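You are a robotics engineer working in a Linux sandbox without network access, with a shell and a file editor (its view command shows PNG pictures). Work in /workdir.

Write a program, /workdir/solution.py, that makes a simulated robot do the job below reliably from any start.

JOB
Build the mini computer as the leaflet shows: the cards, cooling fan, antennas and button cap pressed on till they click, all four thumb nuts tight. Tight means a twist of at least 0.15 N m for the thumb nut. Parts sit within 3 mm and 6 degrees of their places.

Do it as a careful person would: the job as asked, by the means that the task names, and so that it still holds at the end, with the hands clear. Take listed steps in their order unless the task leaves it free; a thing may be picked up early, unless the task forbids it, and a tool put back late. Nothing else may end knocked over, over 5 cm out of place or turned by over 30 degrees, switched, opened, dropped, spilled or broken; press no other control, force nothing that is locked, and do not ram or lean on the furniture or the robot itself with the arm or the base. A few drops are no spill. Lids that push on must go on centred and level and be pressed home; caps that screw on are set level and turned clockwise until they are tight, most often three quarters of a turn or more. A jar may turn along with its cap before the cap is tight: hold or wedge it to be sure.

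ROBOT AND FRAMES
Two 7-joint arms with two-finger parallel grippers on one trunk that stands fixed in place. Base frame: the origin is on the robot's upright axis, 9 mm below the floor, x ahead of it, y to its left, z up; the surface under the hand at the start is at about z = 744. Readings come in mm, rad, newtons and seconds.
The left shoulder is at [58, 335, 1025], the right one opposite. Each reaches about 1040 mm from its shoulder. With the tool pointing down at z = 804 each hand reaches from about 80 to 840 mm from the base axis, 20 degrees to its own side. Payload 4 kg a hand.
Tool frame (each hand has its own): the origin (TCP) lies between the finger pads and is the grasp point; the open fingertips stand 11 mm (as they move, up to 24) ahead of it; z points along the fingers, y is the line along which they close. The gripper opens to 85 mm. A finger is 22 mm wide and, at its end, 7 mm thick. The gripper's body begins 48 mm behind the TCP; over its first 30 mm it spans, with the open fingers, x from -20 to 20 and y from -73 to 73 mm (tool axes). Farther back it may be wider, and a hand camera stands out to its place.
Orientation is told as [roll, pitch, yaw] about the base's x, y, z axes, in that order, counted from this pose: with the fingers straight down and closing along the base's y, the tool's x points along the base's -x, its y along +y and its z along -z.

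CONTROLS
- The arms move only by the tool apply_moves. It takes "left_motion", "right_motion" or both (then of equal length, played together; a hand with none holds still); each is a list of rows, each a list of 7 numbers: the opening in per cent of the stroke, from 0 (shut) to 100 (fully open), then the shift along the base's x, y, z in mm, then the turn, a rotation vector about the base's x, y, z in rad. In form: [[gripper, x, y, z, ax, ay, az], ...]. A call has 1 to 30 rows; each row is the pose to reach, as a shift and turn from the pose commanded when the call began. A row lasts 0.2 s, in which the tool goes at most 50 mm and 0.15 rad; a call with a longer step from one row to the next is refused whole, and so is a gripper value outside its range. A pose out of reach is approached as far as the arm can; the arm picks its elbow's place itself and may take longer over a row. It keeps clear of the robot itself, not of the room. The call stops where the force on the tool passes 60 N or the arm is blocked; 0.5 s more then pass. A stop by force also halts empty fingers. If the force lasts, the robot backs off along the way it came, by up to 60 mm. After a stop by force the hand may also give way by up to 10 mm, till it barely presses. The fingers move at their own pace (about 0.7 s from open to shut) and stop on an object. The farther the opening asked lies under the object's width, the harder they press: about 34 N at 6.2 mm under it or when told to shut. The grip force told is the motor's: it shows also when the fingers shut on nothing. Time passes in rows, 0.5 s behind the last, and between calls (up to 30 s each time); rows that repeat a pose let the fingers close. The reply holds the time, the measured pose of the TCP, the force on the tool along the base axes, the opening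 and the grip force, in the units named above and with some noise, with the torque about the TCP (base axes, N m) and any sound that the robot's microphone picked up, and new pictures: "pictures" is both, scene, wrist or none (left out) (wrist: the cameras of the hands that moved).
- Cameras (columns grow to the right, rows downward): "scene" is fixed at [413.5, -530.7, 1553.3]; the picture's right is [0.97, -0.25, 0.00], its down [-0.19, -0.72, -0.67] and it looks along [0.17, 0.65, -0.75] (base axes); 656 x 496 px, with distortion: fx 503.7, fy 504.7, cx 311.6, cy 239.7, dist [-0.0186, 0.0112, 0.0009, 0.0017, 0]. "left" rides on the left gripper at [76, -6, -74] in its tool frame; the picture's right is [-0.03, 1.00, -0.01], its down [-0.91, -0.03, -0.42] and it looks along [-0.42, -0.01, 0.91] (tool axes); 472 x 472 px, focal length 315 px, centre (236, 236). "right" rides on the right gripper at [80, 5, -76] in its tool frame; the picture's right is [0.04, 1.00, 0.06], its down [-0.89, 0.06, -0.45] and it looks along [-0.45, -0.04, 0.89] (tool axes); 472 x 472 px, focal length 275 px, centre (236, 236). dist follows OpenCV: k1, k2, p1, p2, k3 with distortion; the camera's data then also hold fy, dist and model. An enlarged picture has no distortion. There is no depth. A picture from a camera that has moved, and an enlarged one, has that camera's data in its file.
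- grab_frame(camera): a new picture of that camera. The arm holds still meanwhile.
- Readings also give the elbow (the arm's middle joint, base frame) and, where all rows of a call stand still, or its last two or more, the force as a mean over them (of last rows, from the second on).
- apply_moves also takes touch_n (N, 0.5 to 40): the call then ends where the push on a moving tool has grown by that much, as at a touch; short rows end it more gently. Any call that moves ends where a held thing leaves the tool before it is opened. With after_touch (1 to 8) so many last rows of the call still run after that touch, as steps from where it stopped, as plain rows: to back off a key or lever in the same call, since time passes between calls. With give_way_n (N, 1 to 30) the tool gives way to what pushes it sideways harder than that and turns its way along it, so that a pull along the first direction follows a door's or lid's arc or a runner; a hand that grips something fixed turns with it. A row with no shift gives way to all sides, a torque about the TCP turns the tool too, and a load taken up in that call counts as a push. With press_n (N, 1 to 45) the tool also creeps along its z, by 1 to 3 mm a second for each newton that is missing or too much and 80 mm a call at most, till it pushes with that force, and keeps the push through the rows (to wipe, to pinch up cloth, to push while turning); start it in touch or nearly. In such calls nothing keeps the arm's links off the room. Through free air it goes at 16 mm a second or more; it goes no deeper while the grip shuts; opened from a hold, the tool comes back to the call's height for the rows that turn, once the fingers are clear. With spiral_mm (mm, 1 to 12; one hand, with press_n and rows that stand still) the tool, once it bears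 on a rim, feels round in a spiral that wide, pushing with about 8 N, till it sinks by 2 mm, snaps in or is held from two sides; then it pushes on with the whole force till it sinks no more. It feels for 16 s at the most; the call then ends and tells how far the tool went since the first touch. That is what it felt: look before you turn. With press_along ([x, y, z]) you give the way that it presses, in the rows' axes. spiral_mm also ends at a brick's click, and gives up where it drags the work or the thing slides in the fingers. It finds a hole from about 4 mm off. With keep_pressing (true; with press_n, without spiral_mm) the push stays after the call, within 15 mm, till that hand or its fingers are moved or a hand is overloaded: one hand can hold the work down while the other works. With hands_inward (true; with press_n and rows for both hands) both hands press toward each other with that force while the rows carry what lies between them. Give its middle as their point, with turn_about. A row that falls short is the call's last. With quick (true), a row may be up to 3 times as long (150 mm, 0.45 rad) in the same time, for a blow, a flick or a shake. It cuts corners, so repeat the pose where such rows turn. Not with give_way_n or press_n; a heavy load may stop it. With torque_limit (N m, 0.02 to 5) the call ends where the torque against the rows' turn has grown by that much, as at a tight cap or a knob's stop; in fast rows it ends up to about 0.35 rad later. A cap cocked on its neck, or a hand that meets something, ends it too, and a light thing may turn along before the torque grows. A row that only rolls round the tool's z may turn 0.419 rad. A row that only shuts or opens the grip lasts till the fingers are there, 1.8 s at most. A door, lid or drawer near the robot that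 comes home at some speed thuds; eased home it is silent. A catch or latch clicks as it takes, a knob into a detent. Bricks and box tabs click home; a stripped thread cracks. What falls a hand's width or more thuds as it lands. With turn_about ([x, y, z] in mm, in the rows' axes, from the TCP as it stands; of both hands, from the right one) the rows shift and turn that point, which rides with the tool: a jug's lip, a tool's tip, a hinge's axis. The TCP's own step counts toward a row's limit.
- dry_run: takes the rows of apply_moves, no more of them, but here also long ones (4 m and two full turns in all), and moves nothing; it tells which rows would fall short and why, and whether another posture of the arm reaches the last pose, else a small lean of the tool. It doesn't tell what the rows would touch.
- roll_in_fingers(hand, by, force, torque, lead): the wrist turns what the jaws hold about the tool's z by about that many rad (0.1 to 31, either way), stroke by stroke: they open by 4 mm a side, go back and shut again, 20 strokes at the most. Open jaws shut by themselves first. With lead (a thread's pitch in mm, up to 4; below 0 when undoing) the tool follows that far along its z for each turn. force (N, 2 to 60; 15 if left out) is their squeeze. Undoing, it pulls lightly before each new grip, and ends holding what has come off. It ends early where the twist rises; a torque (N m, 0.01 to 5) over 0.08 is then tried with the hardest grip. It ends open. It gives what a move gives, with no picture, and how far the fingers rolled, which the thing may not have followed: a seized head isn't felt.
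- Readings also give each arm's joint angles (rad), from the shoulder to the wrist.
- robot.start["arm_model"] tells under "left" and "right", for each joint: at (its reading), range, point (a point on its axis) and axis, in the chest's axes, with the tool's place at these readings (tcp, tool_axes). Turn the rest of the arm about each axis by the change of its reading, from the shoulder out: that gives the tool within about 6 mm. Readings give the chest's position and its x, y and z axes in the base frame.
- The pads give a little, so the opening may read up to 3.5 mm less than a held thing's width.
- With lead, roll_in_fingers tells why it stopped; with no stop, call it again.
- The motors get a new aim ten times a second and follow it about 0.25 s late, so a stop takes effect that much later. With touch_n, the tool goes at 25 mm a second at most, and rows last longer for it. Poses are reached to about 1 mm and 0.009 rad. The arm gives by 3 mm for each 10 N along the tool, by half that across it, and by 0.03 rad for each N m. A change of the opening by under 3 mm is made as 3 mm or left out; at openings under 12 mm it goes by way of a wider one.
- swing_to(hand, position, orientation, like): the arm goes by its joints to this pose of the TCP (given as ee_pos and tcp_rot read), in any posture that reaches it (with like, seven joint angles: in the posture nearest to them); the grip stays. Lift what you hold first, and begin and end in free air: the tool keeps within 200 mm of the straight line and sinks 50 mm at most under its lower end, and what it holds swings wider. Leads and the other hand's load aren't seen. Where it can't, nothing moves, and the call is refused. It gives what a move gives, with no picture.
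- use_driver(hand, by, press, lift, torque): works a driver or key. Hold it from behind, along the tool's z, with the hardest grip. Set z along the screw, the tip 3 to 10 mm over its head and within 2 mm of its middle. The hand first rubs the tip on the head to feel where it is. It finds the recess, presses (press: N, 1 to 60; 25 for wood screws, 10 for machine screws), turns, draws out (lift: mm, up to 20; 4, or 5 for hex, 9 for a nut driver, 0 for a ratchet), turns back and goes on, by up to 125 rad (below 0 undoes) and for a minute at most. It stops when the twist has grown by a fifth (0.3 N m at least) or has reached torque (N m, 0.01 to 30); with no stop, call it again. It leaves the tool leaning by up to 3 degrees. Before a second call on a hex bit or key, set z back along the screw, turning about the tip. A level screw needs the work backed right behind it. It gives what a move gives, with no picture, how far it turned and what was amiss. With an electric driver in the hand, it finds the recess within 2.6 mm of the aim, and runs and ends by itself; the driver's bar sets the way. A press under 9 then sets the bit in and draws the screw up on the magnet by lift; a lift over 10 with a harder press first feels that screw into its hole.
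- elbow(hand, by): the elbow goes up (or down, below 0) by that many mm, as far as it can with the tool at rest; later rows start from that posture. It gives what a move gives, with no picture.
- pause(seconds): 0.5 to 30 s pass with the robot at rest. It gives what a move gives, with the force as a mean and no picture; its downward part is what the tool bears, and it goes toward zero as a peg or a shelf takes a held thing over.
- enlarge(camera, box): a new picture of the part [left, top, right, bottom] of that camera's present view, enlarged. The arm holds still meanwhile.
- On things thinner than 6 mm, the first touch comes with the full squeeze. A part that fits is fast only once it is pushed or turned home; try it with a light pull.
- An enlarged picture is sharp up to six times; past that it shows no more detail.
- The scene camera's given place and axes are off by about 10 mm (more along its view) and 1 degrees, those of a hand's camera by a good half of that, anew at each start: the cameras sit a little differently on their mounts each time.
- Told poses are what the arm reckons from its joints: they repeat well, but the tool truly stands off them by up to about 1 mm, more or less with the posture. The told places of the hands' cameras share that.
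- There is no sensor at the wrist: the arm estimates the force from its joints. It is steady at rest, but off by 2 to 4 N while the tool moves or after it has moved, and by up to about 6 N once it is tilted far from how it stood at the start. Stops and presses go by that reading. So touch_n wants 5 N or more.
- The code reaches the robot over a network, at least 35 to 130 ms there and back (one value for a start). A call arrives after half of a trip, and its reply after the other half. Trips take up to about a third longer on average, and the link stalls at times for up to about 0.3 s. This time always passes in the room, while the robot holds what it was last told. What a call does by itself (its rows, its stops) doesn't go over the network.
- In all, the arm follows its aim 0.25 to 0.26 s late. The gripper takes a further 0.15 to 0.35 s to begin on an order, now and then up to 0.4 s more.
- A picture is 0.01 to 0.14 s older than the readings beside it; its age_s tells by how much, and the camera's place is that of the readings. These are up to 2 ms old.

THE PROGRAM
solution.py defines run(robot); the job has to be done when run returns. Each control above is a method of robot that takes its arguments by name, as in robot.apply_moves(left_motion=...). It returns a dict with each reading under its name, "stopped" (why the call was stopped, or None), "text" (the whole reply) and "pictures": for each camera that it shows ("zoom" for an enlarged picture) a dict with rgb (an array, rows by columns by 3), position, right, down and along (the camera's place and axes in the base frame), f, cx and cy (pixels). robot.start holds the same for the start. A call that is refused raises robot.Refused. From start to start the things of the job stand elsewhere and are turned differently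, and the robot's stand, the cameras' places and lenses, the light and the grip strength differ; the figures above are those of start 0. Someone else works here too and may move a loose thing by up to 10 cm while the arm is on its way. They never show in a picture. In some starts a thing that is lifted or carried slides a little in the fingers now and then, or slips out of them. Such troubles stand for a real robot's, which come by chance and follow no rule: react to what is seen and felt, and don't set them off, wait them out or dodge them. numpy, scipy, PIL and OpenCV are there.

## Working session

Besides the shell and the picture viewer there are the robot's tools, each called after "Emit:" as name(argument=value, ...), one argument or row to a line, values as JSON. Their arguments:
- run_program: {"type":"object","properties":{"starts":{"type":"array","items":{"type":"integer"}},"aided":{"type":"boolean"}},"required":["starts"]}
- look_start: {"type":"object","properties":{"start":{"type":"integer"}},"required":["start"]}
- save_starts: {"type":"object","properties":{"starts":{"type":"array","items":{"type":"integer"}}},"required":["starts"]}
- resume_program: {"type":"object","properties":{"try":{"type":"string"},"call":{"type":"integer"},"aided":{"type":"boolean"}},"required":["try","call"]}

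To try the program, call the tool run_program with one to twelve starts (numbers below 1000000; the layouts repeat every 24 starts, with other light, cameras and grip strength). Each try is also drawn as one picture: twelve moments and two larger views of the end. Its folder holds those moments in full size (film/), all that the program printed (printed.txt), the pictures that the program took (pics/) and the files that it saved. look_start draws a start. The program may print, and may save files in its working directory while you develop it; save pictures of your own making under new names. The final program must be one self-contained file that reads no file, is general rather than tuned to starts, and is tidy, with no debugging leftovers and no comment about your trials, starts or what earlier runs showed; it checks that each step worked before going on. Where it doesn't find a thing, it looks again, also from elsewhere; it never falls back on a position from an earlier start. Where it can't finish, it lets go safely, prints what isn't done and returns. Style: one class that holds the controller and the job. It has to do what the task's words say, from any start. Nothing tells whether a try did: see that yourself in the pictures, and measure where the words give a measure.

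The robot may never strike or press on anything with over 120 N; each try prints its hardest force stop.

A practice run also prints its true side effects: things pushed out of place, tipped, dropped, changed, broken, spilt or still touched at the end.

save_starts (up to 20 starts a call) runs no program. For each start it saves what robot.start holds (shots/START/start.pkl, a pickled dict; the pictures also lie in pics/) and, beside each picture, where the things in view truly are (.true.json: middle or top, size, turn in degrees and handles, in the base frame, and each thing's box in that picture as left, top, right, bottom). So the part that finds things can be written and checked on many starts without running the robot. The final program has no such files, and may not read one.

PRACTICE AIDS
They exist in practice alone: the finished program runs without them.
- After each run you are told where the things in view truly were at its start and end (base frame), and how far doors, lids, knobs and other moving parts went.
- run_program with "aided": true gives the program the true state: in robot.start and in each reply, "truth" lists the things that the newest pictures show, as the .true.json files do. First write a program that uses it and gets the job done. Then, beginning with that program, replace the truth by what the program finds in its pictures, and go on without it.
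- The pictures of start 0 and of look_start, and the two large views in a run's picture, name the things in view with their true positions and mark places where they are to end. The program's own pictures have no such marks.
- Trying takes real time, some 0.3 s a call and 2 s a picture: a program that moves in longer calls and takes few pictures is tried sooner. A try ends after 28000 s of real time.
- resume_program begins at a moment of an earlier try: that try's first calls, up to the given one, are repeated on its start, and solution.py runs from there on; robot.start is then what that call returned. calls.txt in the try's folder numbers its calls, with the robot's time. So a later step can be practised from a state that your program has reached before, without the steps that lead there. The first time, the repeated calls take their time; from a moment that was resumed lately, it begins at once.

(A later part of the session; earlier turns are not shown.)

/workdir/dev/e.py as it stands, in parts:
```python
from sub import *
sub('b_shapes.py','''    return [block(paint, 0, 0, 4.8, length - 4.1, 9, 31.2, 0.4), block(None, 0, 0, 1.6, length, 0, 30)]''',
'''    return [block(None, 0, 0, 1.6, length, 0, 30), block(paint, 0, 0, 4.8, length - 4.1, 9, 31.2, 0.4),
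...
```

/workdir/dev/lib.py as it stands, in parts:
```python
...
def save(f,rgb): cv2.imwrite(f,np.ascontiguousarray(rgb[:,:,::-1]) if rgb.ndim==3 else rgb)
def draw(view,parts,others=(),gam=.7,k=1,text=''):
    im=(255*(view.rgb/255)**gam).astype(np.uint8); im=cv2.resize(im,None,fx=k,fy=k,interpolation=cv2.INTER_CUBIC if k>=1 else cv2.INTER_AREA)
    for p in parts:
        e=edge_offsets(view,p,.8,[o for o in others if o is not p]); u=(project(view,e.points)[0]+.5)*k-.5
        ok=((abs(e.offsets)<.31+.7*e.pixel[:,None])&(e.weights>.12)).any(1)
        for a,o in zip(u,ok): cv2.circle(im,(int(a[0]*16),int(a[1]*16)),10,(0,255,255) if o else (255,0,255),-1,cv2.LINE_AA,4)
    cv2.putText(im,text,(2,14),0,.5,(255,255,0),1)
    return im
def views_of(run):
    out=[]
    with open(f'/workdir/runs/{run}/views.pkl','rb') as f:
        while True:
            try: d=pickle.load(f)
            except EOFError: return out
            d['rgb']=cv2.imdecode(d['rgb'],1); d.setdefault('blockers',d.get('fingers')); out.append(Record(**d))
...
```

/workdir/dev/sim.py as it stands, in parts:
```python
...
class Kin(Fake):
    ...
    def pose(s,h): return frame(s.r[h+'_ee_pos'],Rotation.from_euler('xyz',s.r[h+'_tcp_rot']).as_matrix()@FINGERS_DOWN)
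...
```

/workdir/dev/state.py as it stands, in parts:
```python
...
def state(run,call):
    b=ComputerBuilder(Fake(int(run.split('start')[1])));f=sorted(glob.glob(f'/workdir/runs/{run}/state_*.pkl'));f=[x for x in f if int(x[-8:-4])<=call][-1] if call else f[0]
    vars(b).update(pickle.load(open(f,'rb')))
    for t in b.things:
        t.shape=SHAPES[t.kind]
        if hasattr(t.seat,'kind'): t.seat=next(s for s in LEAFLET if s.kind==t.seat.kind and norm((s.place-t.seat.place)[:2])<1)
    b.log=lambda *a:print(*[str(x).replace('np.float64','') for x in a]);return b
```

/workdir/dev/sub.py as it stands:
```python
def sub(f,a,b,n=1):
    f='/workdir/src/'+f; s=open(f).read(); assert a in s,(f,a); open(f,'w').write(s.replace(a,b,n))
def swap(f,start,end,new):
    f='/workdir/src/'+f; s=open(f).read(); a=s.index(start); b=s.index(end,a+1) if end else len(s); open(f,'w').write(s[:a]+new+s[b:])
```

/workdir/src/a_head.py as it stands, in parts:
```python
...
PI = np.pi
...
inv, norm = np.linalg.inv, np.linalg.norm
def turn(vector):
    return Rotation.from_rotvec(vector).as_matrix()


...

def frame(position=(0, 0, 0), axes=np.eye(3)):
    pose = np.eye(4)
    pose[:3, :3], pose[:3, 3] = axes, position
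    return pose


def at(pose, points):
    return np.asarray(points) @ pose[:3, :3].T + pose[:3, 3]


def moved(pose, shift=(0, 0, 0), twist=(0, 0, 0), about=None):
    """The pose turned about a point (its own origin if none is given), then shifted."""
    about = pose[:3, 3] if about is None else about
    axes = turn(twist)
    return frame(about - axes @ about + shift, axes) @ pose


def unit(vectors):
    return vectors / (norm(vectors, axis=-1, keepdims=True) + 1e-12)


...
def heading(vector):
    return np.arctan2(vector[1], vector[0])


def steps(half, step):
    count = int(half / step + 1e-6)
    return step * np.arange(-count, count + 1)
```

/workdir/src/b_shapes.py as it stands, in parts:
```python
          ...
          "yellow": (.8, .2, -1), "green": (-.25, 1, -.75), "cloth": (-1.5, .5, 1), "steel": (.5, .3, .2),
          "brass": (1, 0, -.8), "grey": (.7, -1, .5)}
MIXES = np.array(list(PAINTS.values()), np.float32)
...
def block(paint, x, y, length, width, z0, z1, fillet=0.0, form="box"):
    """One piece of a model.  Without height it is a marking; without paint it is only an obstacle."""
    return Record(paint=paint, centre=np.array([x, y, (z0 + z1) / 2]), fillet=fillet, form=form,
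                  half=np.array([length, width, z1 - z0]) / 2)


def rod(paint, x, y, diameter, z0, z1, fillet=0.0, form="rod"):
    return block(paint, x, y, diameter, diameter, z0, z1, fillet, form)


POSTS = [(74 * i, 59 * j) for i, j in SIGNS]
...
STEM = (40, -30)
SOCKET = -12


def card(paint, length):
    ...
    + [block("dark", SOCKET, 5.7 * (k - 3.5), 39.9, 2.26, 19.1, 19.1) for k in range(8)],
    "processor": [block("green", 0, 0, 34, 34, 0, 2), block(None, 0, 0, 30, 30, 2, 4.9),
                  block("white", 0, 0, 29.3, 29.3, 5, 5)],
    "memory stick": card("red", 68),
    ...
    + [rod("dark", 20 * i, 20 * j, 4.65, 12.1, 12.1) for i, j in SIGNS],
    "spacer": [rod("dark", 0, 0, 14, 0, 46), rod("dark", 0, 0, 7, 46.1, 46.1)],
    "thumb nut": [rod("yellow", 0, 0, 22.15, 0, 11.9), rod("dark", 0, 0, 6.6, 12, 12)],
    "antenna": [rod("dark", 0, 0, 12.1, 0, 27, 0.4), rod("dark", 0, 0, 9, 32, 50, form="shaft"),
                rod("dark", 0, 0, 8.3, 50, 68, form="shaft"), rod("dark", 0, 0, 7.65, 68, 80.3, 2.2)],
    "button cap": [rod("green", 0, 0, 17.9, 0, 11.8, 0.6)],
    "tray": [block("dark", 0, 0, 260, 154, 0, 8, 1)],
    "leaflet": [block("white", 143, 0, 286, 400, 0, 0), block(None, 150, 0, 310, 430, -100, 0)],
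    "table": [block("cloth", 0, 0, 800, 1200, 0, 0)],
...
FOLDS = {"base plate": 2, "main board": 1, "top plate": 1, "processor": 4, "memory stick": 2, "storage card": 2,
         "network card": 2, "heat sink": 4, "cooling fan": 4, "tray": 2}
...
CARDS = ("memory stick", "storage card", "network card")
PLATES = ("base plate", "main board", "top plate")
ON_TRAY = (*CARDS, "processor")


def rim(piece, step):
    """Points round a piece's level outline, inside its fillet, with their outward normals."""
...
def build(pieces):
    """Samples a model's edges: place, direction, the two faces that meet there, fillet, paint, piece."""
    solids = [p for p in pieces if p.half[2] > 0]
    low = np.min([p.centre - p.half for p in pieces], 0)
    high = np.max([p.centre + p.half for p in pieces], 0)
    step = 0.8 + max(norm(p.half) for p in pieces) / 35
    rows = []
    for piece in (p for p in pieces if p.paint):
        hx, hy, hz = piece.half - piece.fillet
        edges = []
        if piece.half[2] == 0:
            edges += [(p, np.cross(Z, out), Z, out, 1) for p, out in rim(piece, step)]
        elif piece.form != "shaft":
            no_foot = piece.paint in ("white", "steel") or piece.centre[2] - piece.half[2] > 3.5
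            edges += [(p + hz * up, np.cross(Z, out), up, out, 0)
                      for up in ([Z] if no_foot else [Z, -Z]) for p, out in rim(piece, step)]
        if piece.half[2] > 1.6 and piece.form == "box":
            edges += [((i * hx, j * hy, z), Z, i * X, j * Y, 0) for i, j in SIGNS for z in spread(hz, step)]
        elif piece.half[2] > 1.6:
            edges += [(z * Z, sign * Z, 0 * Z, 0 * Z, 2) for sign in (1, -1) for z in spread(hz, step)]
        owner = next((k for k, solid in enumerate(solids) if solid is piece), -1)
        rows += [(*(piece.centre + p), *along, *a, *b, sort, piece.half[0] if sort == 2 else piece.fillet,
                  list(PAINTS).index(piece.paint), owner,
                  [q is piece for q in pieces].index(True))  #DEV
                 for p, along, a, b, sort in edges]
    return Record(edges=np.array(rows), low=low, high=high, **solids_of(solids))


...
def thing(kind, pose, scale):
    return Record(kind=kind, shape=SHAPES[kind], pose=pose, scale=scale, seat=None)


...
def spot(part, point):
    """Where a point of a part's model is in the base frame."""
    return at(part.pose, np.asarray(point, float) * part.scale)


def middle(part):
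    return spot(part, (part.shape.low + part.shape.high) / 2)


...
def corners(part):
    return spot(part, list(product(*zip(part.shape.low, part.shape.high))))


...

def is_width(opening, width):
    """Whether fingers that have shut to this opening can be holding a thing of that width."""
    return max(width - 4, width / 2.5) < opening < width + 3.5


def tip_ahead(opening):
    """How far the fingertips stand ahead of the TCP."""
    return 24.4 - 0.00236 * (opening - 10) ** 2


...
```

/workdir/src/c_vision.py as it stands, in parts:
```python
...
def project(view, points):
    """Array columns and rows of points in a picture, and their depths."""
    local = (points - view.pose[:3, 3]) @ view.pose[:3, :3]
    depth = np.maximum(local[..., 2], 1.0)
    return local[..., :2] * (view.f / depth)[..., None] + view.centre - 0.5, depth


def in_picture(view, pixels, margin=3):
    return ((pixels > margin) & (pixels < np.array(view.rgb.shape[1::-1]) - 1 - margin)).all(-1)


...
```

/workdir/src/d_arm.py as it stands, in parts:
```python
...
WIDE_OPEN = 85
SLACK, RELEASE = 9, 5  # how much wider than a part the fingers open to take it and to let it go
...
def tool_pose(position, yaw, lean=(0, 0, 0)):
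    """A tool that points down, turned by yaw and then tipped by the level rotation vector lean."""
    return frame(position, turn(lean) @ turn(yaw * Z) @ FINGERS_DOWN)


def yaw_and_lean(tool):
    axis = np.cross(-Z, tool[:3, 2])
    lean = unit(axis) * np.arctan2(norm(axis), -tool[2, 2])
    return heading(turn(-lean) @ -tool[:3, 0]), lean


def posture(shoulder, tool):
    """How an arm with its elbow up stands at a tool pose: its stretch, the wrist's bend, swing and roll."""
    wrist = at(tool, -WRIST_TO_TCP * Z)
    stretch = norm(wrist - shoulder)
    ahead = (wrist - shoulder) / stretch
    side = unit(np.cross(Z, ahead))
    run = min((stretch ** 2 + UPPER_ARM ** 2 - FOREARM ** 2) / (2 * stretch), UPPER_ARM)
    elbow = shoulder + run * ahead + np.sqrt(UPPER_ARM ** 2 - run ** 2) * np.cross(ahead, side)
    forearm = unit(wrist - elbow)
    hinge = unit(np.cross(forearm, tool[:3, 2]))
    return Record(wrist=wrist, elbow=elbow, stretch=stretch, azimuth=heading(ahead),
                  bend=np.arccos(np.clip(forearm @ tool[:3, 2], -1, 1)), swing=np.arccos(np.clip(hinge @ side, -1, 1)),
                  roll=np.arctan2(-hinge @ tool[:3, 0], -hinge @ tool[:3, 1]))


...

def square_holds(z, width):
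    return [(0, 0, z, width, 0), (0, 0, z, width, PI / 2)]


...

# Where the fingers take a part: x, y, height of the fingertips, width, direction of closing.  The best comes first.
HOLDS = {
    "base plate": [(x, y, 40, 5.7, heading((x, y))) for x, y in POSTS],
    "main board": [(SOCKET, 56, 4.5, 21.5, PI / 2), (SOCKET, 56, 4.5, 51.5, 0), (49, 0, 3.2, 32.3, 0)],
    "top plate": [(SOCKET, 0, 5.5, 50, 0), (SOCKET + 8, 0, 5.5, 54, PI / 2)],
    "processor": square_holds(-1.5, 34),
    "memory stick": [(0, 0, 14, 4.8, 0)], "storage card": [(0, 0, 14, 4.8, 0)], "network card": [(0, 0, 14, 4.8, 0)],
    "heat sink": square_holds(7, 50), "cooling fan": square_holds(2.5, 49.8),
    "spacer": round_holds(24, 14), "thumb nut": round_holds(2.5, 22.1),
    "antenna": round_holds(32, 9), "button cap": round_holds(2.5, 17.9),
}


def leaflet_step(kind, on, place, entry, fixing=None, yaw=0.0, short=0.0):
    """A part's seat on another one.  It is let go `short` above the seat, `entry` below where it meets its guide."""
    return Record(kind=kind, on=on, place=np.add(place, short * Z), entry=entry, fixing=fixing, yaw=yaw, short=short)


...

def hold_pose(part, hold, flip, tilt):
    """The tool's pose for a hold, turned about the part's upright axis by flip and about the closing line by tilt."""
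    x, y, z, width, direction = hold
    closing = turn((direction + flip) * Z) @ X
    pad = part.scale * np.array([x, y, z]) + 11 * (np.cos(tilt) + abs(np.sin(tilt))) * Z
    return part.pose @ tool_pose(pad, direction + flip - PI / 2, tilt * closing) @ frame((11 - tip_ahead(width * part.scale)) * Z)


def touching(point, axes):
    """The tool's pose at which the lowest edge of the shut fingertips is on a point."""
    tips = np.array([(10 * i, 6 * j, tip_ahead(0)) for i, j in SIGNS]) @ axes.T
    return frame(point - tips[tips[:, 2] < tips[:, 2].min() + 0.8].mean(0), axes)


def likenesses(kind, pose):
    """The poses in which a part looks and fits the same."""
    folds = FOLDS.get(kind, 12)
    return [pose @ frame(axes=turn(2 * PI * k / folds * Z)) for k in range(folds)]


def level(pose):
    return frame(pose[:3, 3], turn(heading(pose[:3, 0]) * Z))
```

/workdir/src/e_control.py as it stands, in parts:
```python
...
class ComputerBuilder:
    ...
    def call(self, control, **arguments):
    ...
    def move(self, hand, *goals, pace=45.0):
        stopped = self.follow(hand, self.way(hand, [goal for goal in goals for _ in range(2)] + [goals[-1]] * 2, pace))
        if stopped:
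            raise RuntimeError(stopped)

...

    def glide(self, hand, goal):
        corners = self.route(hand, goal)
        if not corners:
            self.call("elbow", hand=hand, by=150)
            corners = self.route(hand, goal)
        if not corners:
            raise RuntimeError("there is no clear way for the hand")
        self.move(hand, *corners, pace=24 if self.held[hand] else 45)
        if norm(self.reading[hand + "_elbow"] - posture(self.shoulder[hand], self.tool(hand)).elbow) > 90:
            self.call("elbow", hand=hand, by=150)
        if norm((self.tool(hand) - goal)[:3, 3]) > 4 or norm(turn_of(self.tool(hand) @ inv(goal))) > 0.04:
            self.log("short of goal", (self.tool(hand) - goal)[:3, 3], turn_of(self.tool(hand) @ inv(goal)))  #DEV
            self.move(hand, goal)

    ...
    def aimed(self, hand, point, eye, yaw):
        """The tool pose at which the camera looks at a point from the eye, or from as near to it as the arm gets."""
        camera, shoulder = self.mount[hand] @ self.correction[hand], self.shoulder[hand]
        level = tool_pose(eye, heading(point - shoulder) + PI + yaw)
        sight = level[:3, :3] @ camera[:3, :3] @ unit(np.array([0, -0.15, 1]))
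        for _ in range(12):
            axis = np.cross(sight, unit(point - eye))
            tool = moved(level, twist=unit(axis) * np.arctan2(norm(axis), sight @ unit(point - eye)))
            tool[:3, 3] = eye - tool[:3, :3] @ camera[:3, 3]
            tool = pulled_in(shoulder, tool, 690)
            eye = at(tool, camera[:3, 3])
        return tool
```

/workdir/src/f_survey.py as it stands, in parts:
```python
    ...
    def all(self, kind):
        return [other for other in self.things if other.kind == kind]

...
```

```bash
cd /workdir && for f in dev/lib.py dev/sim.py dev/drops.py dev/t_fallen.py dev/resume.sh dev/m_resume.py dev/m_drops.py dev/state.py dev/sub.py dev/build.sh dev/show.py; do echo "#### $f"; cat $f; done; ls dev; nproc
```

```text
#### dev/lib.py
import os
os.environ['OPENBLAS_NUM_THREADS']='1'
import sys,glob,pickle,json,time
sys.path.insert(0,'/workdir/dev')
from mont import montage
_f='/tmp/all_%d.py'%os.getpid(); open(_f,'w').write(''.join(open(f).read() for f in sorted(glob.glob('/workdir/src/[a-y]_*.py')))); exec(compile(open(_f).read(),_f,'exec'))
np.set_printoptions(precision=3,suppress=True,linewidth=200)
def save(f,rgb): cv2.imwrite(f,np.ascontiguousarray(rgb[:,:,::-1]) if rgb.ndim==3 else rgb)
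def draw(view,parts,others=(),gam=.7,k=1,text=''):
    im=(255*(view.rgb/255)**gam).astype(np.uint8); im=cv2.resize(im,None,fx=k,fy=k,interpolation=cv2.INTER_CUBIC if k>=1 else cv2.INTER_AREA)
    for p in parts:
        e=edge_offsets(view,p,.8,[o for o in others if o is not p]); u=(project(view,e.points)[0]+.5)*k-.5
        ok=((abs(e.offsets)<.31+.7*e.pixel[:,None])&(e.weights>.12)).any(1)
        for a,o in zip(u,ok): cv2.circle(im,(int(a[0]*16),int(a[1]*16)),10,(0,255,255) if o else (255,0,255),-1,cv2.LINE_AA,4)
    cv2.putText(im,text,(2,14),0,.5,(255,255,0),1)
    return im
def views_of(run):
    out=[]
    with open(f'/workdir/runs/{run}/views.pkl','rb') as f:
        while True:
            try: d=pickle.load(f)
            except EOFError: return out
            d['rgb']=cv2.imdecode(d['rgb'],1); d.setdefault('blockers',d.get('fingers')); out.append(Record(**d))
def truth_of(s):
    T={}
    for c in ['scene','left','right']:
        for t in json.load(open(f'/workdir/shots/{s}/pics/000_{c}.true.json'))['things']: T[(t['name'],tuple(t['centre']))]=t
    return list(T.values())
def ortho(V,z,res=2.5,x0=150,x1=1300,y0=-900,y1=900):
    gx,gy=np.meshgrid(np.arange(x1,x0,-res),np.arange(y1,y0,-res),indexing='ij');P=np.dstack([gx,gy,0*gx+z])
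    out=np.zeros(gx.shape+(3,),np.uint8);best=np.full(gx.shape,1e9)
    for v in V:
        u,d=project(v,P);ok=in_picture(v,u,1);Q=P[::4,::4];h=hidden(v,Q.reshape(-1,3),v.blockers).reshape(Q.shape[:2]).astype(np.uint8)
        ok&=cv2.resize(cv2.dilate(h,np.ones((3,3))),gx.shape[::-1])==0
        c=norm(P-v.pose[:3,3],axis=2);ok&=c<best;best[ok]=c[ok];out[ok]=cv2.remap(v.rgb,u.astype(np.float32),None,1)[ok]
    for x in range(200,x1,200): cv2.line(out,(0,int((x1-x)/res)),(9999,int((x1-x)/res)),(255,255,255),1) ;cv2.putText(out,str(x),(0,int((x1-x)/res)),0,.4,(255,255,0))
    for y in range(-800,y1,200): cv2.line(out,(int((y1-y)/res),0),(int((y1-y)/res),9999),(255,255,255),1);cv2.putText(out,str(y),(int((y1-y)/res),12),0,.4,(255,255,0))
    return out
def table_z(s): 
    t=[t for t in truth_of(s) if t['name']=='spacer' or t['name']=='thumb nut']; return min(a['centre'][2]-a['size'][2]/2 for a in t)
import re
def reading_of(run,call):
    l=open(f'/workdir/runs/{run}/trace.txt').read().split('\n');l=[x for x in l if x.startswith(f'{call} ')][0];m=re.findall(r'\[([^\]]*)\]',l[l.index('} t '):])
    return frame(eval(m[0]),Rotation.from_euler('xyz',eval(m[1])).as_matrix()@FINGERS_DOWN)
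#### dev/sim.py
# kinematic stand-in for the robot: moves are perfect, no pictures
from state import *
class Kin(Fake):
    class Refused(Exception): pass
    def __init__(s,n):
        super().__init__(n); s.r={k:v for k,v in s.start.items() if k!='pictures'}; s.arm={h:arm_model(s.start,h) for h in HANDS}; s.n=0
    def pose(s,h): return frame(s.r[h+'_ee_pos'],Rotation.from_euler('xyz',s.r[h+'_tcp_rot']).as_matrix()@FINGERS_DOWN)
    def apply_moves(s,**a):
        for h in HANDS:
            if h+'_motion' in a:
                o=s.pose(h);P=[moved(o,r[1:4],r[4:]) for r in a[h+'_motion']]
                for p,l in zip(P,[o]+P): assert norm((p-l)[:3,3])<50 and norm(turn_of(p@inv(l)))<.15
                Q=[moved(l,t*(p-l)[:3,3],t*turn_of(p@inv(l))) for p,l in zip(P,[o]+P) for t in (.5,1)]
                q,e=rehearse(s.arm[h],np.array(s.r[h+'_joint angles']),Q)
                s.r={**s.r,h+'_ee_pos':P[-1][:3,3],h+'_tcp_rot':Rotation.from_matrix(P[-1][:3,:3]@FINGERS_DOWN).as_euler('xyz'),h+'_joint angles':q[-1],h+'_elbow':e[-1],h+'_grip_width':a[h+'_motion'][-1][0]*.85}
        return {**s.r,'stopped':None,'text':''}
    def elbow(s,hand,by):
        q=np.array(s.r[hand+'_joint angles']);p=s.pose(hand);z=s.r[hand+'_elbow']
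        for it in range(30):
            c=[rehearse(s.arm[hand],q+d*np.array([1,0,1,0,0,0,0]),[p]*3) for d in(.05,-.05)];c=max(c,key=lambda c:c[1][-1][2])
            if c[1][-1][2]<z[2]+.3: break
            q,z=c[0][-1],c[1][-1]
        s.r={**s.r,hand+'_joint angles':q,hand+'_elbow':z};s.n+=1
        return {**s.r,'stopped':None,'text':''}
ComputerBuilder.trace=lambda *a:0
ComputerBuilder.snapshot=lambda *a:0
if __name__=='__main__':
  for run in ['019_start9','019_start4','019_start11','019_start16','015_start21','015_start3','015_start2','015_start8','009_start1','009_start7','009_start10']:
    V=views_of(run)[:8];b=ComputerBuilder(Kin(int(run.split('start')[1])));it=iter(V);got=[]
    b.log=lambda *a:print('  ',*a) if 'arm' in a[0] else 0
    b.picture=lambda h,*a:next(it,None) or got.append((h[0],np.round(b.reading[h+'_joint angles'][6],1)))
    adjust=lambda *a:0;adjust.info=0;import lib;lib.adjust=adjust
    b.take_stock=lambda v:0
    b.survey();print(run,' '.join(f'{h}{q}' for h,q in got),b.robot.n)
#### dev/drops.py
from state import *
def drops(runs=('020_start11','020_start16','020_start19','020_start20')):
    for run in runs:
        V=views_of(run);L=open(f'/workdir/runs/{run}/log.txt').read()
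        for m in re.finditer(r'\[(\d+) v(\d+)\] DROP',L):
            n=int(m[2]);b=state(run,int(m[1]));k=b.drop[0]
            W=[]
            for v in V[n+1:n+4]:
                if v.width<80 or abs(v.f-b.focal[v.hand])>1: break
                W.append(v)
            before={}
            for v in V[:n+1]:
                for t in v.truth or []:
                    if t['name']==k: before[tuple(t['centre'])]=t
            T=[t for v in W for t in v.truth or [] if t['name']==k]
            new=[t for t in T if min(norm(np.subtract(t['centre'],c)) for c in before)>2.5] or [t for t in T if STOCK[k]==1]
            yield Record(run=run,call=int(m[1]),n=n,b=b,kind=k,views=W,true=new[-1] if new else None,V=V)
if __name__=='__main__':
    out=[]
    for d in drops():
        t=d.true
        if not t: print(d.run[-2:],d.kind,'not in view',len(d.views));continue
        c=np.array(t['centre']);vs=[v for v in d.views if in_picture(v,project(v,c)[0],10)]
        if not vs: print(d.run,d.kind,'edge');continue
        v=min(vs,key=lambda v:norm(project(v,c)[0]-(236,200)));u,z=project(v,c);h=55*v.f/z
        im=cv2.warpAffine(draw(v,[]),np.array([[h/75,0,u[0]-h],[0,h/75,u[1]-h]]),(150,150),flags=cv2.WARP_INVERSE_MAP+cv2.INTER_CUBIC)
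        cv2.putText(im,f"{d.run[-2:]} {d.kind[:7]} t{t['tilt']} d{norm(c[:2]-d.b.drop[1][:2]):.0f}",(1,10),0,.38,(255,255,0),1);out.append((d.kind,im))
    save('/workdir/view/a.png',montage([i for k,i in sorted(out,key=lambda a:a[0])],10,1))
#### dev/t_fallen.py
from drops import *
from multiprocessing import Pool
D=list(drops())
def known(d):
    # earlier drops, as the finder or the truth placed them
    return [e for e in D if e.run==d.run and e.call<d.call]
def work(run):
    out=[];extra=[]
    for d in D:
        if d.run!=run or not d.views: continue
        b=d.b;b.log=lambda *a:0;b.things+=extra;t0=time.time()
        if len(sys.argv)>1 and not re.search(sys.argv[1],d.kind): continue
        F=b.find_fallen(d.kind,d.views,thing('surroundings',frame(b.drop[1]),1.));t=d.true
        if not F: out.append((d.kind,f'{run[-2:]} {d.kind} NONE',None));continue
        p=F[0];c=middle(p);s=f"{run[-2:]} {d.kind[:7]} {p.score:.2f}*{p.quality:.2f}={p.score*p.quality:.2f} t{np.degrees(np.arccos(p.pose[2,2])):.0f}"
        nxt=[q for q in F if norm(middle(q)-c)>12];txt=s+(f' next {nxt[0].score*nxt[0].quality:.2f}' if nxt else '')
        if t: txt+=f" err {(c-t['centre']).round()} true t{t['tilt']} d{abs(t['centre']-b.drop[1])[:2].max():.0f}"
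        if p.score*p.quality>.25: extra.append(p)
        v=min(d.views,key=lambda v:norm(project(v,c)[0]-(236,200)));u,z=project(v,c);h=50*v.f/z;k=75/h
        w=Record(**{**vars(v),'rgb':cv2.warpAffine(v.rgb,np.array([[1/k,0,u[0]-h],[0,1/k,u[1]-h]]),(150,150),flags=cv2.WARP_INVERSE_MAP+cv2.INTER_CUBIC),'f':v.f*k,'centre':(v.centre-.5-u+h)*k+.5})
        im=draw(w,[p]);cv2.putText(im,f"{run[-2:]} {p.score*p.quality:.2f} t{np.degrees(np.arccos(p.pose[2,2])):.0f}",(1,10),0,.38,(255,255,0),1)
        out.append((d.kind,txt+f' {time.time()-t0:.0f}s',im))
    return out
R=sorted(sum(Pool(4).map(work,sorted({d.run for d in D})),[]),key=lambda r:r[0])
print('\n'.join(r[1] for r in R));save('/workdir/view/a.png',montage([r[2] for r in R if r[2] is not None],10,1))
#### dev/resume.sh
#!/bin/bash
# resume.sh RUN CALL main.py
cd /workdir
python3 - $1 $2 > /tmp/state.py <<'P'
import sys,base64,zlib
print("\nSTATE=%r"%base64.b64encode(zlib.compress(open(f'runs/{sys.argv[1]}/state_{int(sys.argv[2]):04d}.pkl','rb').read())).decode())
P
cat /tmp/state.py ${3:-dev/m_resume.py} > /tmp/main.py; dev/build.sh /tmp/main.py
#### dev/m_resume.py
def run(robot):
    b=ComputerBuilder.__new__(ComputerBuilder); b.robot=robot; b.reading=robot.start; b.lost=[]; b.helping=None; b.restore(STATE)
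    b.all('base plate')[0].seat=True
    if not hasattr(b,'done'): b.done=12
    for t in b.things:
        t.shape=SHAPES[t.kind]
        if hasattr(t.seat,'kind'): t.seat=next(s for s in LEAFLET if s.kind==t.seat.kind and norm((s.place-t.seat.place)[:2])<1)
    b.build()
#### dev/m_drops.py
def run(robot):
    if min(norm(np.array(robot.start['left_ee_pos'])-p) for p in [(434.0,153.5,1080.5),(430.0,163.6,1101.7),(505.5,199.8,996.7),(497.4,219.4,1016.1)])>2: return ComputerBuilder(robot).build()
    b=ComputerBuilder(robot); b.last=3; ComputerBuilder.withdraw=lambda s:0; b.build()
    rng=np.random.default_rng(int(b.table_z*100))
    base=b.all('base plate')[0]
    for k,part in enumerate(sorted([t for t in b.things if t.kind in HOLDS and not t.seat and t.kind!='top plate'],key=lambda t:-top(t))):
        try:
            g=min(b.grasps(part,(0,.15,-.15,.3,-.3,.5,-.5)),key=lambda g:g.cost,default=None)
            if not g: continue
            h=g.hand;b.take(g)
            t=rng.choice([0.05,.3,.6,1.0]);p=b.tool(h)[:3,3]*(1-t)+t*(base.pose[:3,3]+rng.normal(0,25,3));p[2]=b.table_z+135
            goal=pulled_in(b.shoulder[h],tool_pose(p,PI,rng.normal(0,.25,3)*(1,1,0)*(k%2)),715)
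            b.travel(h,goal)
            b.opening[h]=85;b.follow(h,[moved(goal,(-10*i,8*i,0)) for i in range(5)])
            b.held[h]=None;b.log('DROP',part.kind,goal[:3,3]);b.drop=(part.kind,goal[:3,3]);b.snapshot('drop')
            b.look_round(goal[:3,3])
        except RuntimeError as e:
            b.log('TROUBLE',e);b.recover()
            for h in HANDS: b.held[h]=None;b.grip(h,85)
#### dev/state.py
from lib import *
class Fake:
    def __init__(s,n): s.start=pickle.load(open(f'/workdir/shots/{n%24}/start.pkl','rb'))
def state(run,call):
    b=ComputerBuilder(Fake(int(run.split('start')[1])));f=sorted(glob.glob(f'/workdir/runs/{run}/state_*.pkl'));f=[x for x in f if int(x[-8:-4])<=call][-1] if call else f[0]
    vars(b).update(pickle.load(open(f,'rb')))
    for t in b.things:
        t.shape=SHAPES[t.kind]
        if hasattr(t.seat,'kind'): t.seat=next(s for s in LEAFLET if s.kind==t.seat.kind and norm((s.place-t.seat.place)[:2])<1)
    b.log=lambda *a:print(*[str(x).replace('np.float64','') for x in a]);return b
#### dev/sub.py
def sub(f,a,b,n=1):
    f='/workdir/src/'+f; s=open(f).read(); assert a in s,(f,a); open(f,'w').write(s.replace(a,b,n))
def swap(f,start,end,new):
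    f='/workdir/src/'+f; s=open(f).read(); a=s.index(start); b=s.index(end,a+1) if end else len(s); open(f,'w').write(s[:a]+new+s[b:])
#### dev/build.sh
#!/bin/bash
# build.sh main.py [final]
cd /workdir
if [ "$2" = final ]; then cat src/[a-x]_*.py $1 | grep -v '#DEV' > solution.py; else cat src/[a-y]_*.py $1 > solution.py; fi
python3 -c "import ast;ast.parse(open('/workdir/solution.py').read())"; wc -l solution.py
#### dev/show.py
from lib import *
V=views_of(sys.argv[1]);n=[int(a) for a in sys.argv[2].split(',')]
save('/workdir/view/a.png',montage([draw(V[i],[thing(*t) for t in getattr(V[i],'marks',[])],text=str(i)) for i in n],int(sys.argv[3]) if len(sys.argv)>3 else 4,float(sys.argv[4]) if len(sys.argv)>4 else 1))
ba0.py
base.py
build.sh
dims.py
drops.py
e.py
lib.py
m_drag.py
m_drops.py
m_exp.py
m_resume.py
m_survey.py
m_torque.py
mont.py
ortho0.py
resume.sh
show.py
sim.py
state.py
sub.py
t.py
t_cal.py
t_cpu.py
t_fallen.py
t_find.py
t_ik.py
t_ik2.py
t_slide.py
t_table.py
util.py
2
```

```bash
cd /workdir && cp -r src src_020b && cat dev/t_slide.py | head -40; cat dev/t_find.py | head -30; cd dev && python3 - <<'E'
from state import *
b=state('020_start10',0);V=views_of('020_start10');t=b.all('tray')[0]
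I=[i for i,v in enumerate(V) if abs(v.f-b.focal[v.hand])<1 and in_picture(v,project(v,corners(t))[0],0).all()]
print(I)
v=V[I[0]];u=project(v,corners(t))[0];x0,y0=(u.min(0)-25).astype(int).clip(0);x1,y1=(u.max(0)+25).astype(int)
save('/workdir/view/a.png',cv2.resize(draw(v,[],gam=.5)[y0:y1,x0:x1],None,fx=3,fy=3,interpolation=cv2.INTER_CUBIC))
for p in b.things: 
    q=at(inv(t.pose),p.pose[:3,3])/t.scale
    if abs(q[0])<130 and abs(q[1])<80: print(p.kind,q.round(1))
E
```

```text
from lib import *
def holds(run):
    V=views_of(run);L=open(f'/workdir/runs/{run}/log.txt').read()
    for m in re.finditer(r'\[(\d+) v(\d+)\] (hold|gripped)',L):
        yield m[3],V[int(m[2])]
if __name__=='__main__':
  for run in sys.argv[1:]:
    print('\n---',run,end='');first=None;line='';big=0
    for w,v in [*holds(run),('gripped',0)]:
        if w=='gripped':
            if big: print('\n',line,end='')
            first=None;line='';big=0;continue
        k,ih,s=v.held[0]
        if first is None: first=ih;line=k;d0=None
        c=middle(thing(k,v.tool@first,s));T=[t for t in v.truth or [] if t['name']==k and norm(t['centre']-c)<30]
        if T:
            d=v.tool[:3,:3].T@(T[0]['centre']-c);line+=f' v{v.number} {d.round(1)}'
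            if d0 is None: d0=d
            big|=norm(d-d0)>1.6 or norm(d)>2.2
from lib import *
class Fake:
    def __init__(s,n): s.start=pickle.load(open(f'/workdir/shots/{n%24}/start.pkl','rb'))
def builder(n):
    b=ComputerBuilder(Fake(n)); b.log=lambda *a:print(*[str(x).replace('np.float64','').replace('.0,',',').replace('.0]',']').replace('(','').replace(')','') for x in a]); return b
def prep(run):
    s=int(run.split('start')[1]);b=builder(s);V=[v for v in views_of(run) if hasattr(v,'told')][:24];t0=time.time();lg=b.log;b.log=lambda *a:0
    b.find_room(V[:6])
    P=[]
    for k in('main board','top plate','base plate'):
        p=b.find(k,V[:8],b.table)[0];P.append(p);b.things.append(p)
    print(s,round(adjust(V,P,b.correction),2),adjust.info,[(c[:3,3].round(1),(1000*turn_of(c)).round(1)) for c in b.correction.values()],round(P[0].pose[2,3],2),round(P[0].scale,4),'true z',table_z(s),round(time.time()-t0))
    b.table_z,b.scale=P[0].pose[2,3],P[0].scale;b.log=lg
    return b,V
if __name__=='__main__':
  for run in sys.argv[1:]:
    b,V=prep(run);t0=time.time();V=V[:8]
    for k,n in(('tray',1),('heat sink',1),('cooling fan',1),('memory stick',2),('storage card',1),('network card',1),('processor',1),('antenna',2),('spacer',4),('thumb nut',4),('button cap',1)):
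        b.things+=b.find(k,V,b.all('tray')[0] if k[-4:] in('card','tick','ssor') else b.table,n)[:n]
    print(time.time()-t0)
    save('/workdir/view/a.png',montage([draw(v,[b.table]+b.things[1:],b.things,text=str(i)) for i,v in enumerate(V)],4))
[1, 2]
tray [0. 0. 0.]
memory stick [103.8 -24.7   8. ]
memory stick [ 67.  -25.2   8. ]
storage card [ 30.5 -25.5   8. ]
network card [67.7 52.8  8. ]
processor [-61.7  45.9  16. ]
spacer [-0.8 66.9  8. ]
antenna [-79.  -53.5   8. ]
antenna [-102.3    9.     8. ]
```

View /workdir/view/a.png

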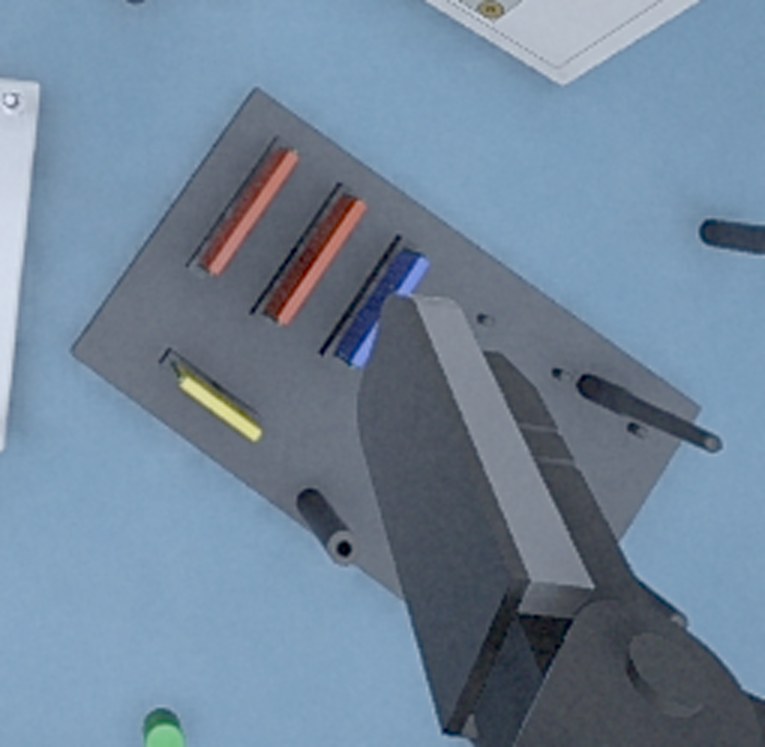

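```bash
cd /workdir/dev && cat > /tmp/e1.py <<'E'
from sub import *
sub('b_shapes.py','''"brass": (1, 0, -.8), "grey": (.7, -1, .5)}''','''"brass": (1, 0, -.8)}''')
sub('b_shapes.py','''[block("green", 0, 0, 34, 34, 0, 2), block(None, 0, 0, 30, 30, 2, 4.9),
                  block("white", 0, 0, 29.3, 29.3, 5, 5)],''','''[block("green", 0, 0, 34, 34, 0, 2), block("steel", 0, 0, 30, 30, 2, 5, 0.5)],''')
sub('b_shapes.py','''    "tray": [block("dark", 0, 0, 260, 154, 0, 8, 1)],
''','''    "tray": [block("dark", 0, 0, 260, 154, 0, TRAY_HEIGHT, 1)]
    + [block(None, *holder, TRAY_HEIGHT, 15.5) for holder in (
        (-104, 25, 8.3, 76), (-67, 25, 8.3, 76), (-30, 25, 8.3, 68), (-68, -52.5, 52, 8.3), (64, -50, 22, 22))]
    + [rod(None, x, y, 4.5, TRAY_HEIGHT, 16) for x, y in product((20, 63, 107), (5, 50))],
''')
sub('b_shapes.py','SOCKET = -12\n','SOCKET = -12\nTRAY_HEIGHT = 8\n')
sub('b_shapes.py','''    "spacer": [rod("dark", 0, 0, 14, 0, 46), rod("dark", 0, 0, 7, 46.1, 46.1)],
    "thumb nut": [rod("yellow", 0, 0, 22.15, 0, 11.9), rod("dark", 0, 0, 6.6, 12, 12)],''',
'''    "spacer": [rod("dark", 0, 0, 14, 0, 46)] + [rod("dark", 0, 0, 7, z, z) for z in (-0.1, 46.1)],
    "thumb nut": [rod("yellow", 0, 0, 22.15, 0, 11.9)] + [rod("dark", 0, 0, 6.6, z, z) for z in (-0.1, 12)],''')
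sub('b_shapes.py','''[rod("green", 0, 0, 17.9, 0, 11.8, 0.6)],''','''[rod("green", 0, 0, 17.9, 0, 11.8, 0.6), rod("dark", 0, 0, 6.6, -0.1, -0.1)],''')
sub('b_shapes.py','''edges += [(p, np.cross(Z, out), Z, out, 1) for p, out in rim(piece, step)]''',
'''edges += [(p, np.cross(Z, out), -Z if piece.centre[2] < 0 else Z, out, 1) for p, out in rim(piece, step)]''')
sub('b_shapes.py','''ON_TRAY = (*CARDS, "processor")
''','''ON_TRAY = (*CARDS, "processor")
EITHER_WAY_UP = ("spacer", "thumb nut")
''')
sub('b_shapes.py','''def is_width(''','''def slant(part):
    return np.arccos(np.clip(part.pose[2, 2], -1, 1))


def righted(part):
    """The part's pose, told with its upper end as its top if both ends are alike."""
    flipped = part.kind in EITHER_WAY_UP and slant(part) > PI / 2
    return moved(part.pose, twist=flipped * PI * part.pose[:3, 0], about=middle(part))


def is_width(''')
sub('a_head.py','''def frame(''','''def turn_between(a, b):
    """The shortest rotation vector that takes one direction to another."""
    axis = np.cross(a, b)
    return unit(axis if norm(axis) > 1e-9 else np.cross(a, Y)) * np.arctan2(norm(axis), a @ b)


def frame(''')
sub('d_arm.py','''    axis = np.cross(-Z, tool[:3, 2])
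    lean = unit(axis) * np.arctan2(norm(axis), -tool[2, 2])
''','''    lean = turn_between(-Z, tool[:3, 2])
''')
sub('d_arm.py','''def posture(''','''def way_in(tool):
    """The steepest direction along which the open fingers can come round a thing."""
    return unit(tool[2, 1] * tool[:3, 1] - Z)


def posture(''')
sub('e_control.py','''            axis = np.cross(sight, unit(point - eye))
            tool = moved(level, twist=unit(axis) * np.arctan2(norm(axis), sight @ unit(point - eye)))
''','''            tool = moved(upright, twist=turn_between(sight, point - eye))
''')
sub('e_control.py','''        level = tool_pose(eye, heading(point - shoulder) + PI + yaw)
        sight = level[:3, :3]''','''        upright = tool_pose(eye, heading(point - shoulder) + PI + yaw)
        sight = upright[:3, :3]''')
swap('e_control.py','    def glide(','        if norm(self.reading[hand + "_elbow"]','''    def glide(self, hand, goal):
        route = self.route(hand, goal)
        if not route:
            self.call("elbow", hand=hand, by=150)
            route = self.route(hand, goal)
        if not route:
            raise RuntimeError("there is no clear way for the hand")
        self.move(hand, *route, pace=24 if self.held[hand] else 45)
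''')
swap('d_arm.py','def square_holds','def leaflet_step','''# Where the fingers take a part: x, y, height of the fingertips, width, direction of closing.  The best comes first.
HOLDS = {
    "base plate": [(x, y, 40, 5.7, heading((x, y))) for x, y in POSTS],
    "main board": [(SOCKET, 56, 4.5, 21.5, PI / 2), (SOCKET, 56, 4.5, 51.5, 0), (49, 0, 3.2, 32.3, 0)],
    "top plate": [(SOCKET, 0, 5.5, 50, 0), (SOCKET + 8, 0, 5.5, 54, PI / 2)],
    "processor": [(0, 0, -1.5, 34, 0), (0, 0, 0.1, 34, 0)],
    **{kind: [(0, 0, 14, 4.8, 0)] for kind in CARDS},
    "heat sink": [(0, 0, 7, 50, 0)], "cooling fan": [(0, 0, 2.5, 49.8, 0)],
    "spacer": [(0, 0, 24, 14, 0)], "thumb nut": [(0, 0, 2.5, 22.1, 0)],
    "antenna": [(0, 0, 32, 9, 0)], "button cap": [(0, 0, 2.5, 17.9, 0)],
}


''')
swap('d_arm.py','def hold_pose','def touching','''def turns(count):
    return 2 * PI * np.arange(count) / count


def holds(part, tilts):
    """Poses of the tool for the holds in which a part goes into its seat, tilted about the closing line."""
    for tilt, flip, (rank, (x, y, z, width, direction)) in product(
            tilts, turns(max(FOLDS.get(part.kind, 24), 2)), enumerate(HOLDS[part.kind])):
        closing, width = turn((direction + flip) * Z) @ X, width * part.scale
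        pad = part.scale * np.array([x, y, z]) + 11 * (np.cos(tilt) + abs(np.sin(tilt))) * Z
        tool = part.pose @ tool_pose(pad, direction + flip - PI / 2, tilt * closing) @ frame((11 - tip_ahead(width)) * Z)
        yield Record(tool=tool, width=width, cost=3 * tilt ** 2 + 0.6 * rank * (part.kind != "base plate"), proper=True)


def pinches(part):
    """Poses of the tool for pinching a part by its first piece, whatever way it lies."""
    axes, half, is_round = part.pose[:3, :3], part.shape.halves[0] * part.scale, part.shape.rounds[0]
    first = heading(axes[2]) + PI / 2 if is_round else 0
    for line in (Z, -Z, *(turn((first + angle) * Z) @ X for angle in turns(12 if is_round else 4))):
        closing, width = axes @ line, 2 * norm(line * half)
        if abs(closing[2]) > 0.45 or not 8 < width < WIDE_OPEN - SLACK:
            continue
        upright = tool_pose((0, 0, 0), heading(closing) - PI / 2, turn_between(closing * (1, 1, 0), closing))[:3, :3]
        aside = max(half[2] - 10, 0) * (line[2] == 0)
        for tilt, z, share in product(steps(1.05, PI / 12), {0, aside, -aside}, (1, 0.5)):
            tool, point = turn(tilt * closing) @ upright, spot(part, part.shape.centres[0]) + z * axes[:, 2]
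            depth = share * np.clip(abs(axes[2]) @ half - 1.2, 2.1, 11)
            tip = (11 * np.clip(-2 * tool[2, 0], -1, 1), 0, tip_ahead(width))
            yield Record(tool=frame(point + depth * upright[:, 2] - tool @ tip, tool), width=width, proper=False,
                         cost=3 * tilt ** 2 + 2 / share)


''')
swap('d_arm.py','def likenesses',None,'''def likenesses(kind, pose):
    """The poses in which a part looks and fits the same."""
    return [pose @ frame(axes=turn(angle * Z)) for angle in turns(FOLDS.get(kind, 12))]
''')
E
python3 /tmp/e1.py 2>&1 || (cp /tmp/e1.py . && python3 e1.py; rm e1.py); grep -n "level(" ../src/*.py
```

```text
Traceback (most recent call last):
  File "/tmp/e1.py", line 1, in <module>
    from sub import *
ModuleNotFoundError: No module named 'sub'
```

```bash
cd /workdir && grep -h "roll_in_fingers" runs/020_start10/log.txt runs/019_start*/log.txt | cut -c1-330 | sed 's/[0-9.]\+/N/g' | sort | uniq -c | sort -rn | head; grep -h "^\[[0-9]* v[0-9]*\] \(main board\|top plate\|base plate\|processor\) \[" runs/020_start*/log.txt | sed 's/\.0\([],]\)/\1/g; s/np.float64//g; s/[()]//g' | cut -d']' -f2- | cut -c1-125 | sort
```

```text
     12 [N vN] roll_in_fingers fingers rolled: N | strokes: N
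      3 [N vN] roll_in_fingers fingers rolled: N | strokes: N | stopped: the twist at the wrist rose to the torque asked for
 base plate [[280, 364], 0.18, 0.16, [568, 160], 0.37, 0.5, [279, -382], 0.17, 0.2, [313, 270], 0.24, 0.29]
 base plate [[435, 56], 0.39, 0.56, [278, 338], 0.27, 0.38, [793, -180], 0.1, 0.15, [789, 184], 0.12, 0.15]
 base plate [[438, -3], 0.32, 0.4, [776, -196], 0.27, 0.34, [284, -412], 0.17, 0.13]
 base plate [[459, 14], 0.27, 0.4, [236, 248], 0.1, 0.14, [281, -393], 0.12, 0.14, [619, -457], 0.1, 0.14]
 base plate [[547, 5], 0.23, 0.34, [317, 282], 0.19, 0.29, [259, 197], 0.12, 0.24, [861, -102], 0.11, 0.21]
 base plate [[606, -52], 0.4, 0.56, [256, 339], 0.19, 0.28, [321, 448], 0.22, 0.34, [275, 143], 0.14, 0.21]
 base plate [[607, -69], 0.51, 0.67, [231, -357], 0.16, 0.19, [213, -522], 0.18, 0.13, [263, 122], 0.12, 0.19]
 base plate [[635, -44], 0.37, 0.51, [645, 189], 0.16, 0.22, [733, 283], 0.15, 0.26]
 main board [[367, 104], 0.35, 0.45]
 main board [[395, 46], 0.41, 0.6]
 main board [[509, 312], 0.22, 0.28]
 main board [[610, 271], 0.28, 0.37]
 main board [[757, 273], 0.34, 0.38]
 main board [[774, 338], 0.42, 0.56]
 main board [[806, 197], 0.33, 0.41]
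 main board [[811, 319], 0.27, 0.42]
 processor [[587, -241], 0.44, 0.54, [679, -97], 0.13, 0.19, [578, -122], 0.13, 0.18, [676, -139], 0.13, 0.15]
 processor [[598, -358], 0.39, 0.6, [637, -240], 0.13, 0.09, [682, -270], 0.11, 0.1, [677, -305], 0.09, 0.18]
 processor [[624, -239], 0.37, 0.37, [644, -113], 0.11, 0.11]
 processor [[628, -376], 0.43, 0.49, [648, -236], 0.14, 0.1, [693, -260], 0.12, 0.12, [723, -251], 0.09, 0.22]
 processor [[630, -237], 0.42, 0.54, [579, -112], 0.13, 0.18, [686, -97], 0.12, 0.12, [660, -105], 0.13, 0.16]
 processor [[660, -405], 0.39, 0.54, [611, -389], 0.14, 0.22, [687, -277], 0.16, 0.15, [757, -312], 0.14, 0.25]
 processor [[689, -327], 0.45, 0.64, [650, -205], 0.18, 0.16, [741, -202], 0.18, 0.23, [675, -200], 0.13, 0.14]
 processor [[715, -246], 0.45, 0.6, [740, -125], 0.18, 0.23, [714, -121], 0.13, 0.09, [785, -146], 0.14, 0.22]
 top plate [[372, 259], 0.41, 0.56, [575, 161], 0.15, 0.17, [258, 326], 0.1, 0.11, [649, -42], 0.12, 0.12]
 top plate [[457, 13], 0.15, 0.19, [820, 229], 0.2, 0.21, [907, 228], 0.05, 0.08]
 top plate [[479, 390], 0.36, 0.53, [434, 54], 0.24, 0.32, [786, -154], 0.09, 0.11, [204, -422], 0.08, 0.08]
 top plate [[544, 243], 0.22, 0.31, [439, -7], 0.17, 0.21]
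 top plate [[605, 151], 0.35, 0.5, [635, -43], 0.12, 0.15, [226, -201], 0.07, 0.07, [641, 113], 0.08, 0.1]
 top plate [[795, 222], 0.62, 1.0]
 top plate [[855, 206], 0.38, 0.53, [608, -70], 0.22, 0.24, [580, -310], 0.07, 0.09]
 top plate [[861, 398], 0.26, 0.39, [547, 7], 0.16, 0.19, [274, 186], 0.08, 0.08, [816, -94], 0.13, 0.17]
 top plate [[869, 214], 0.35, 0.4, [607, -59], 0.16, 0.16]
```

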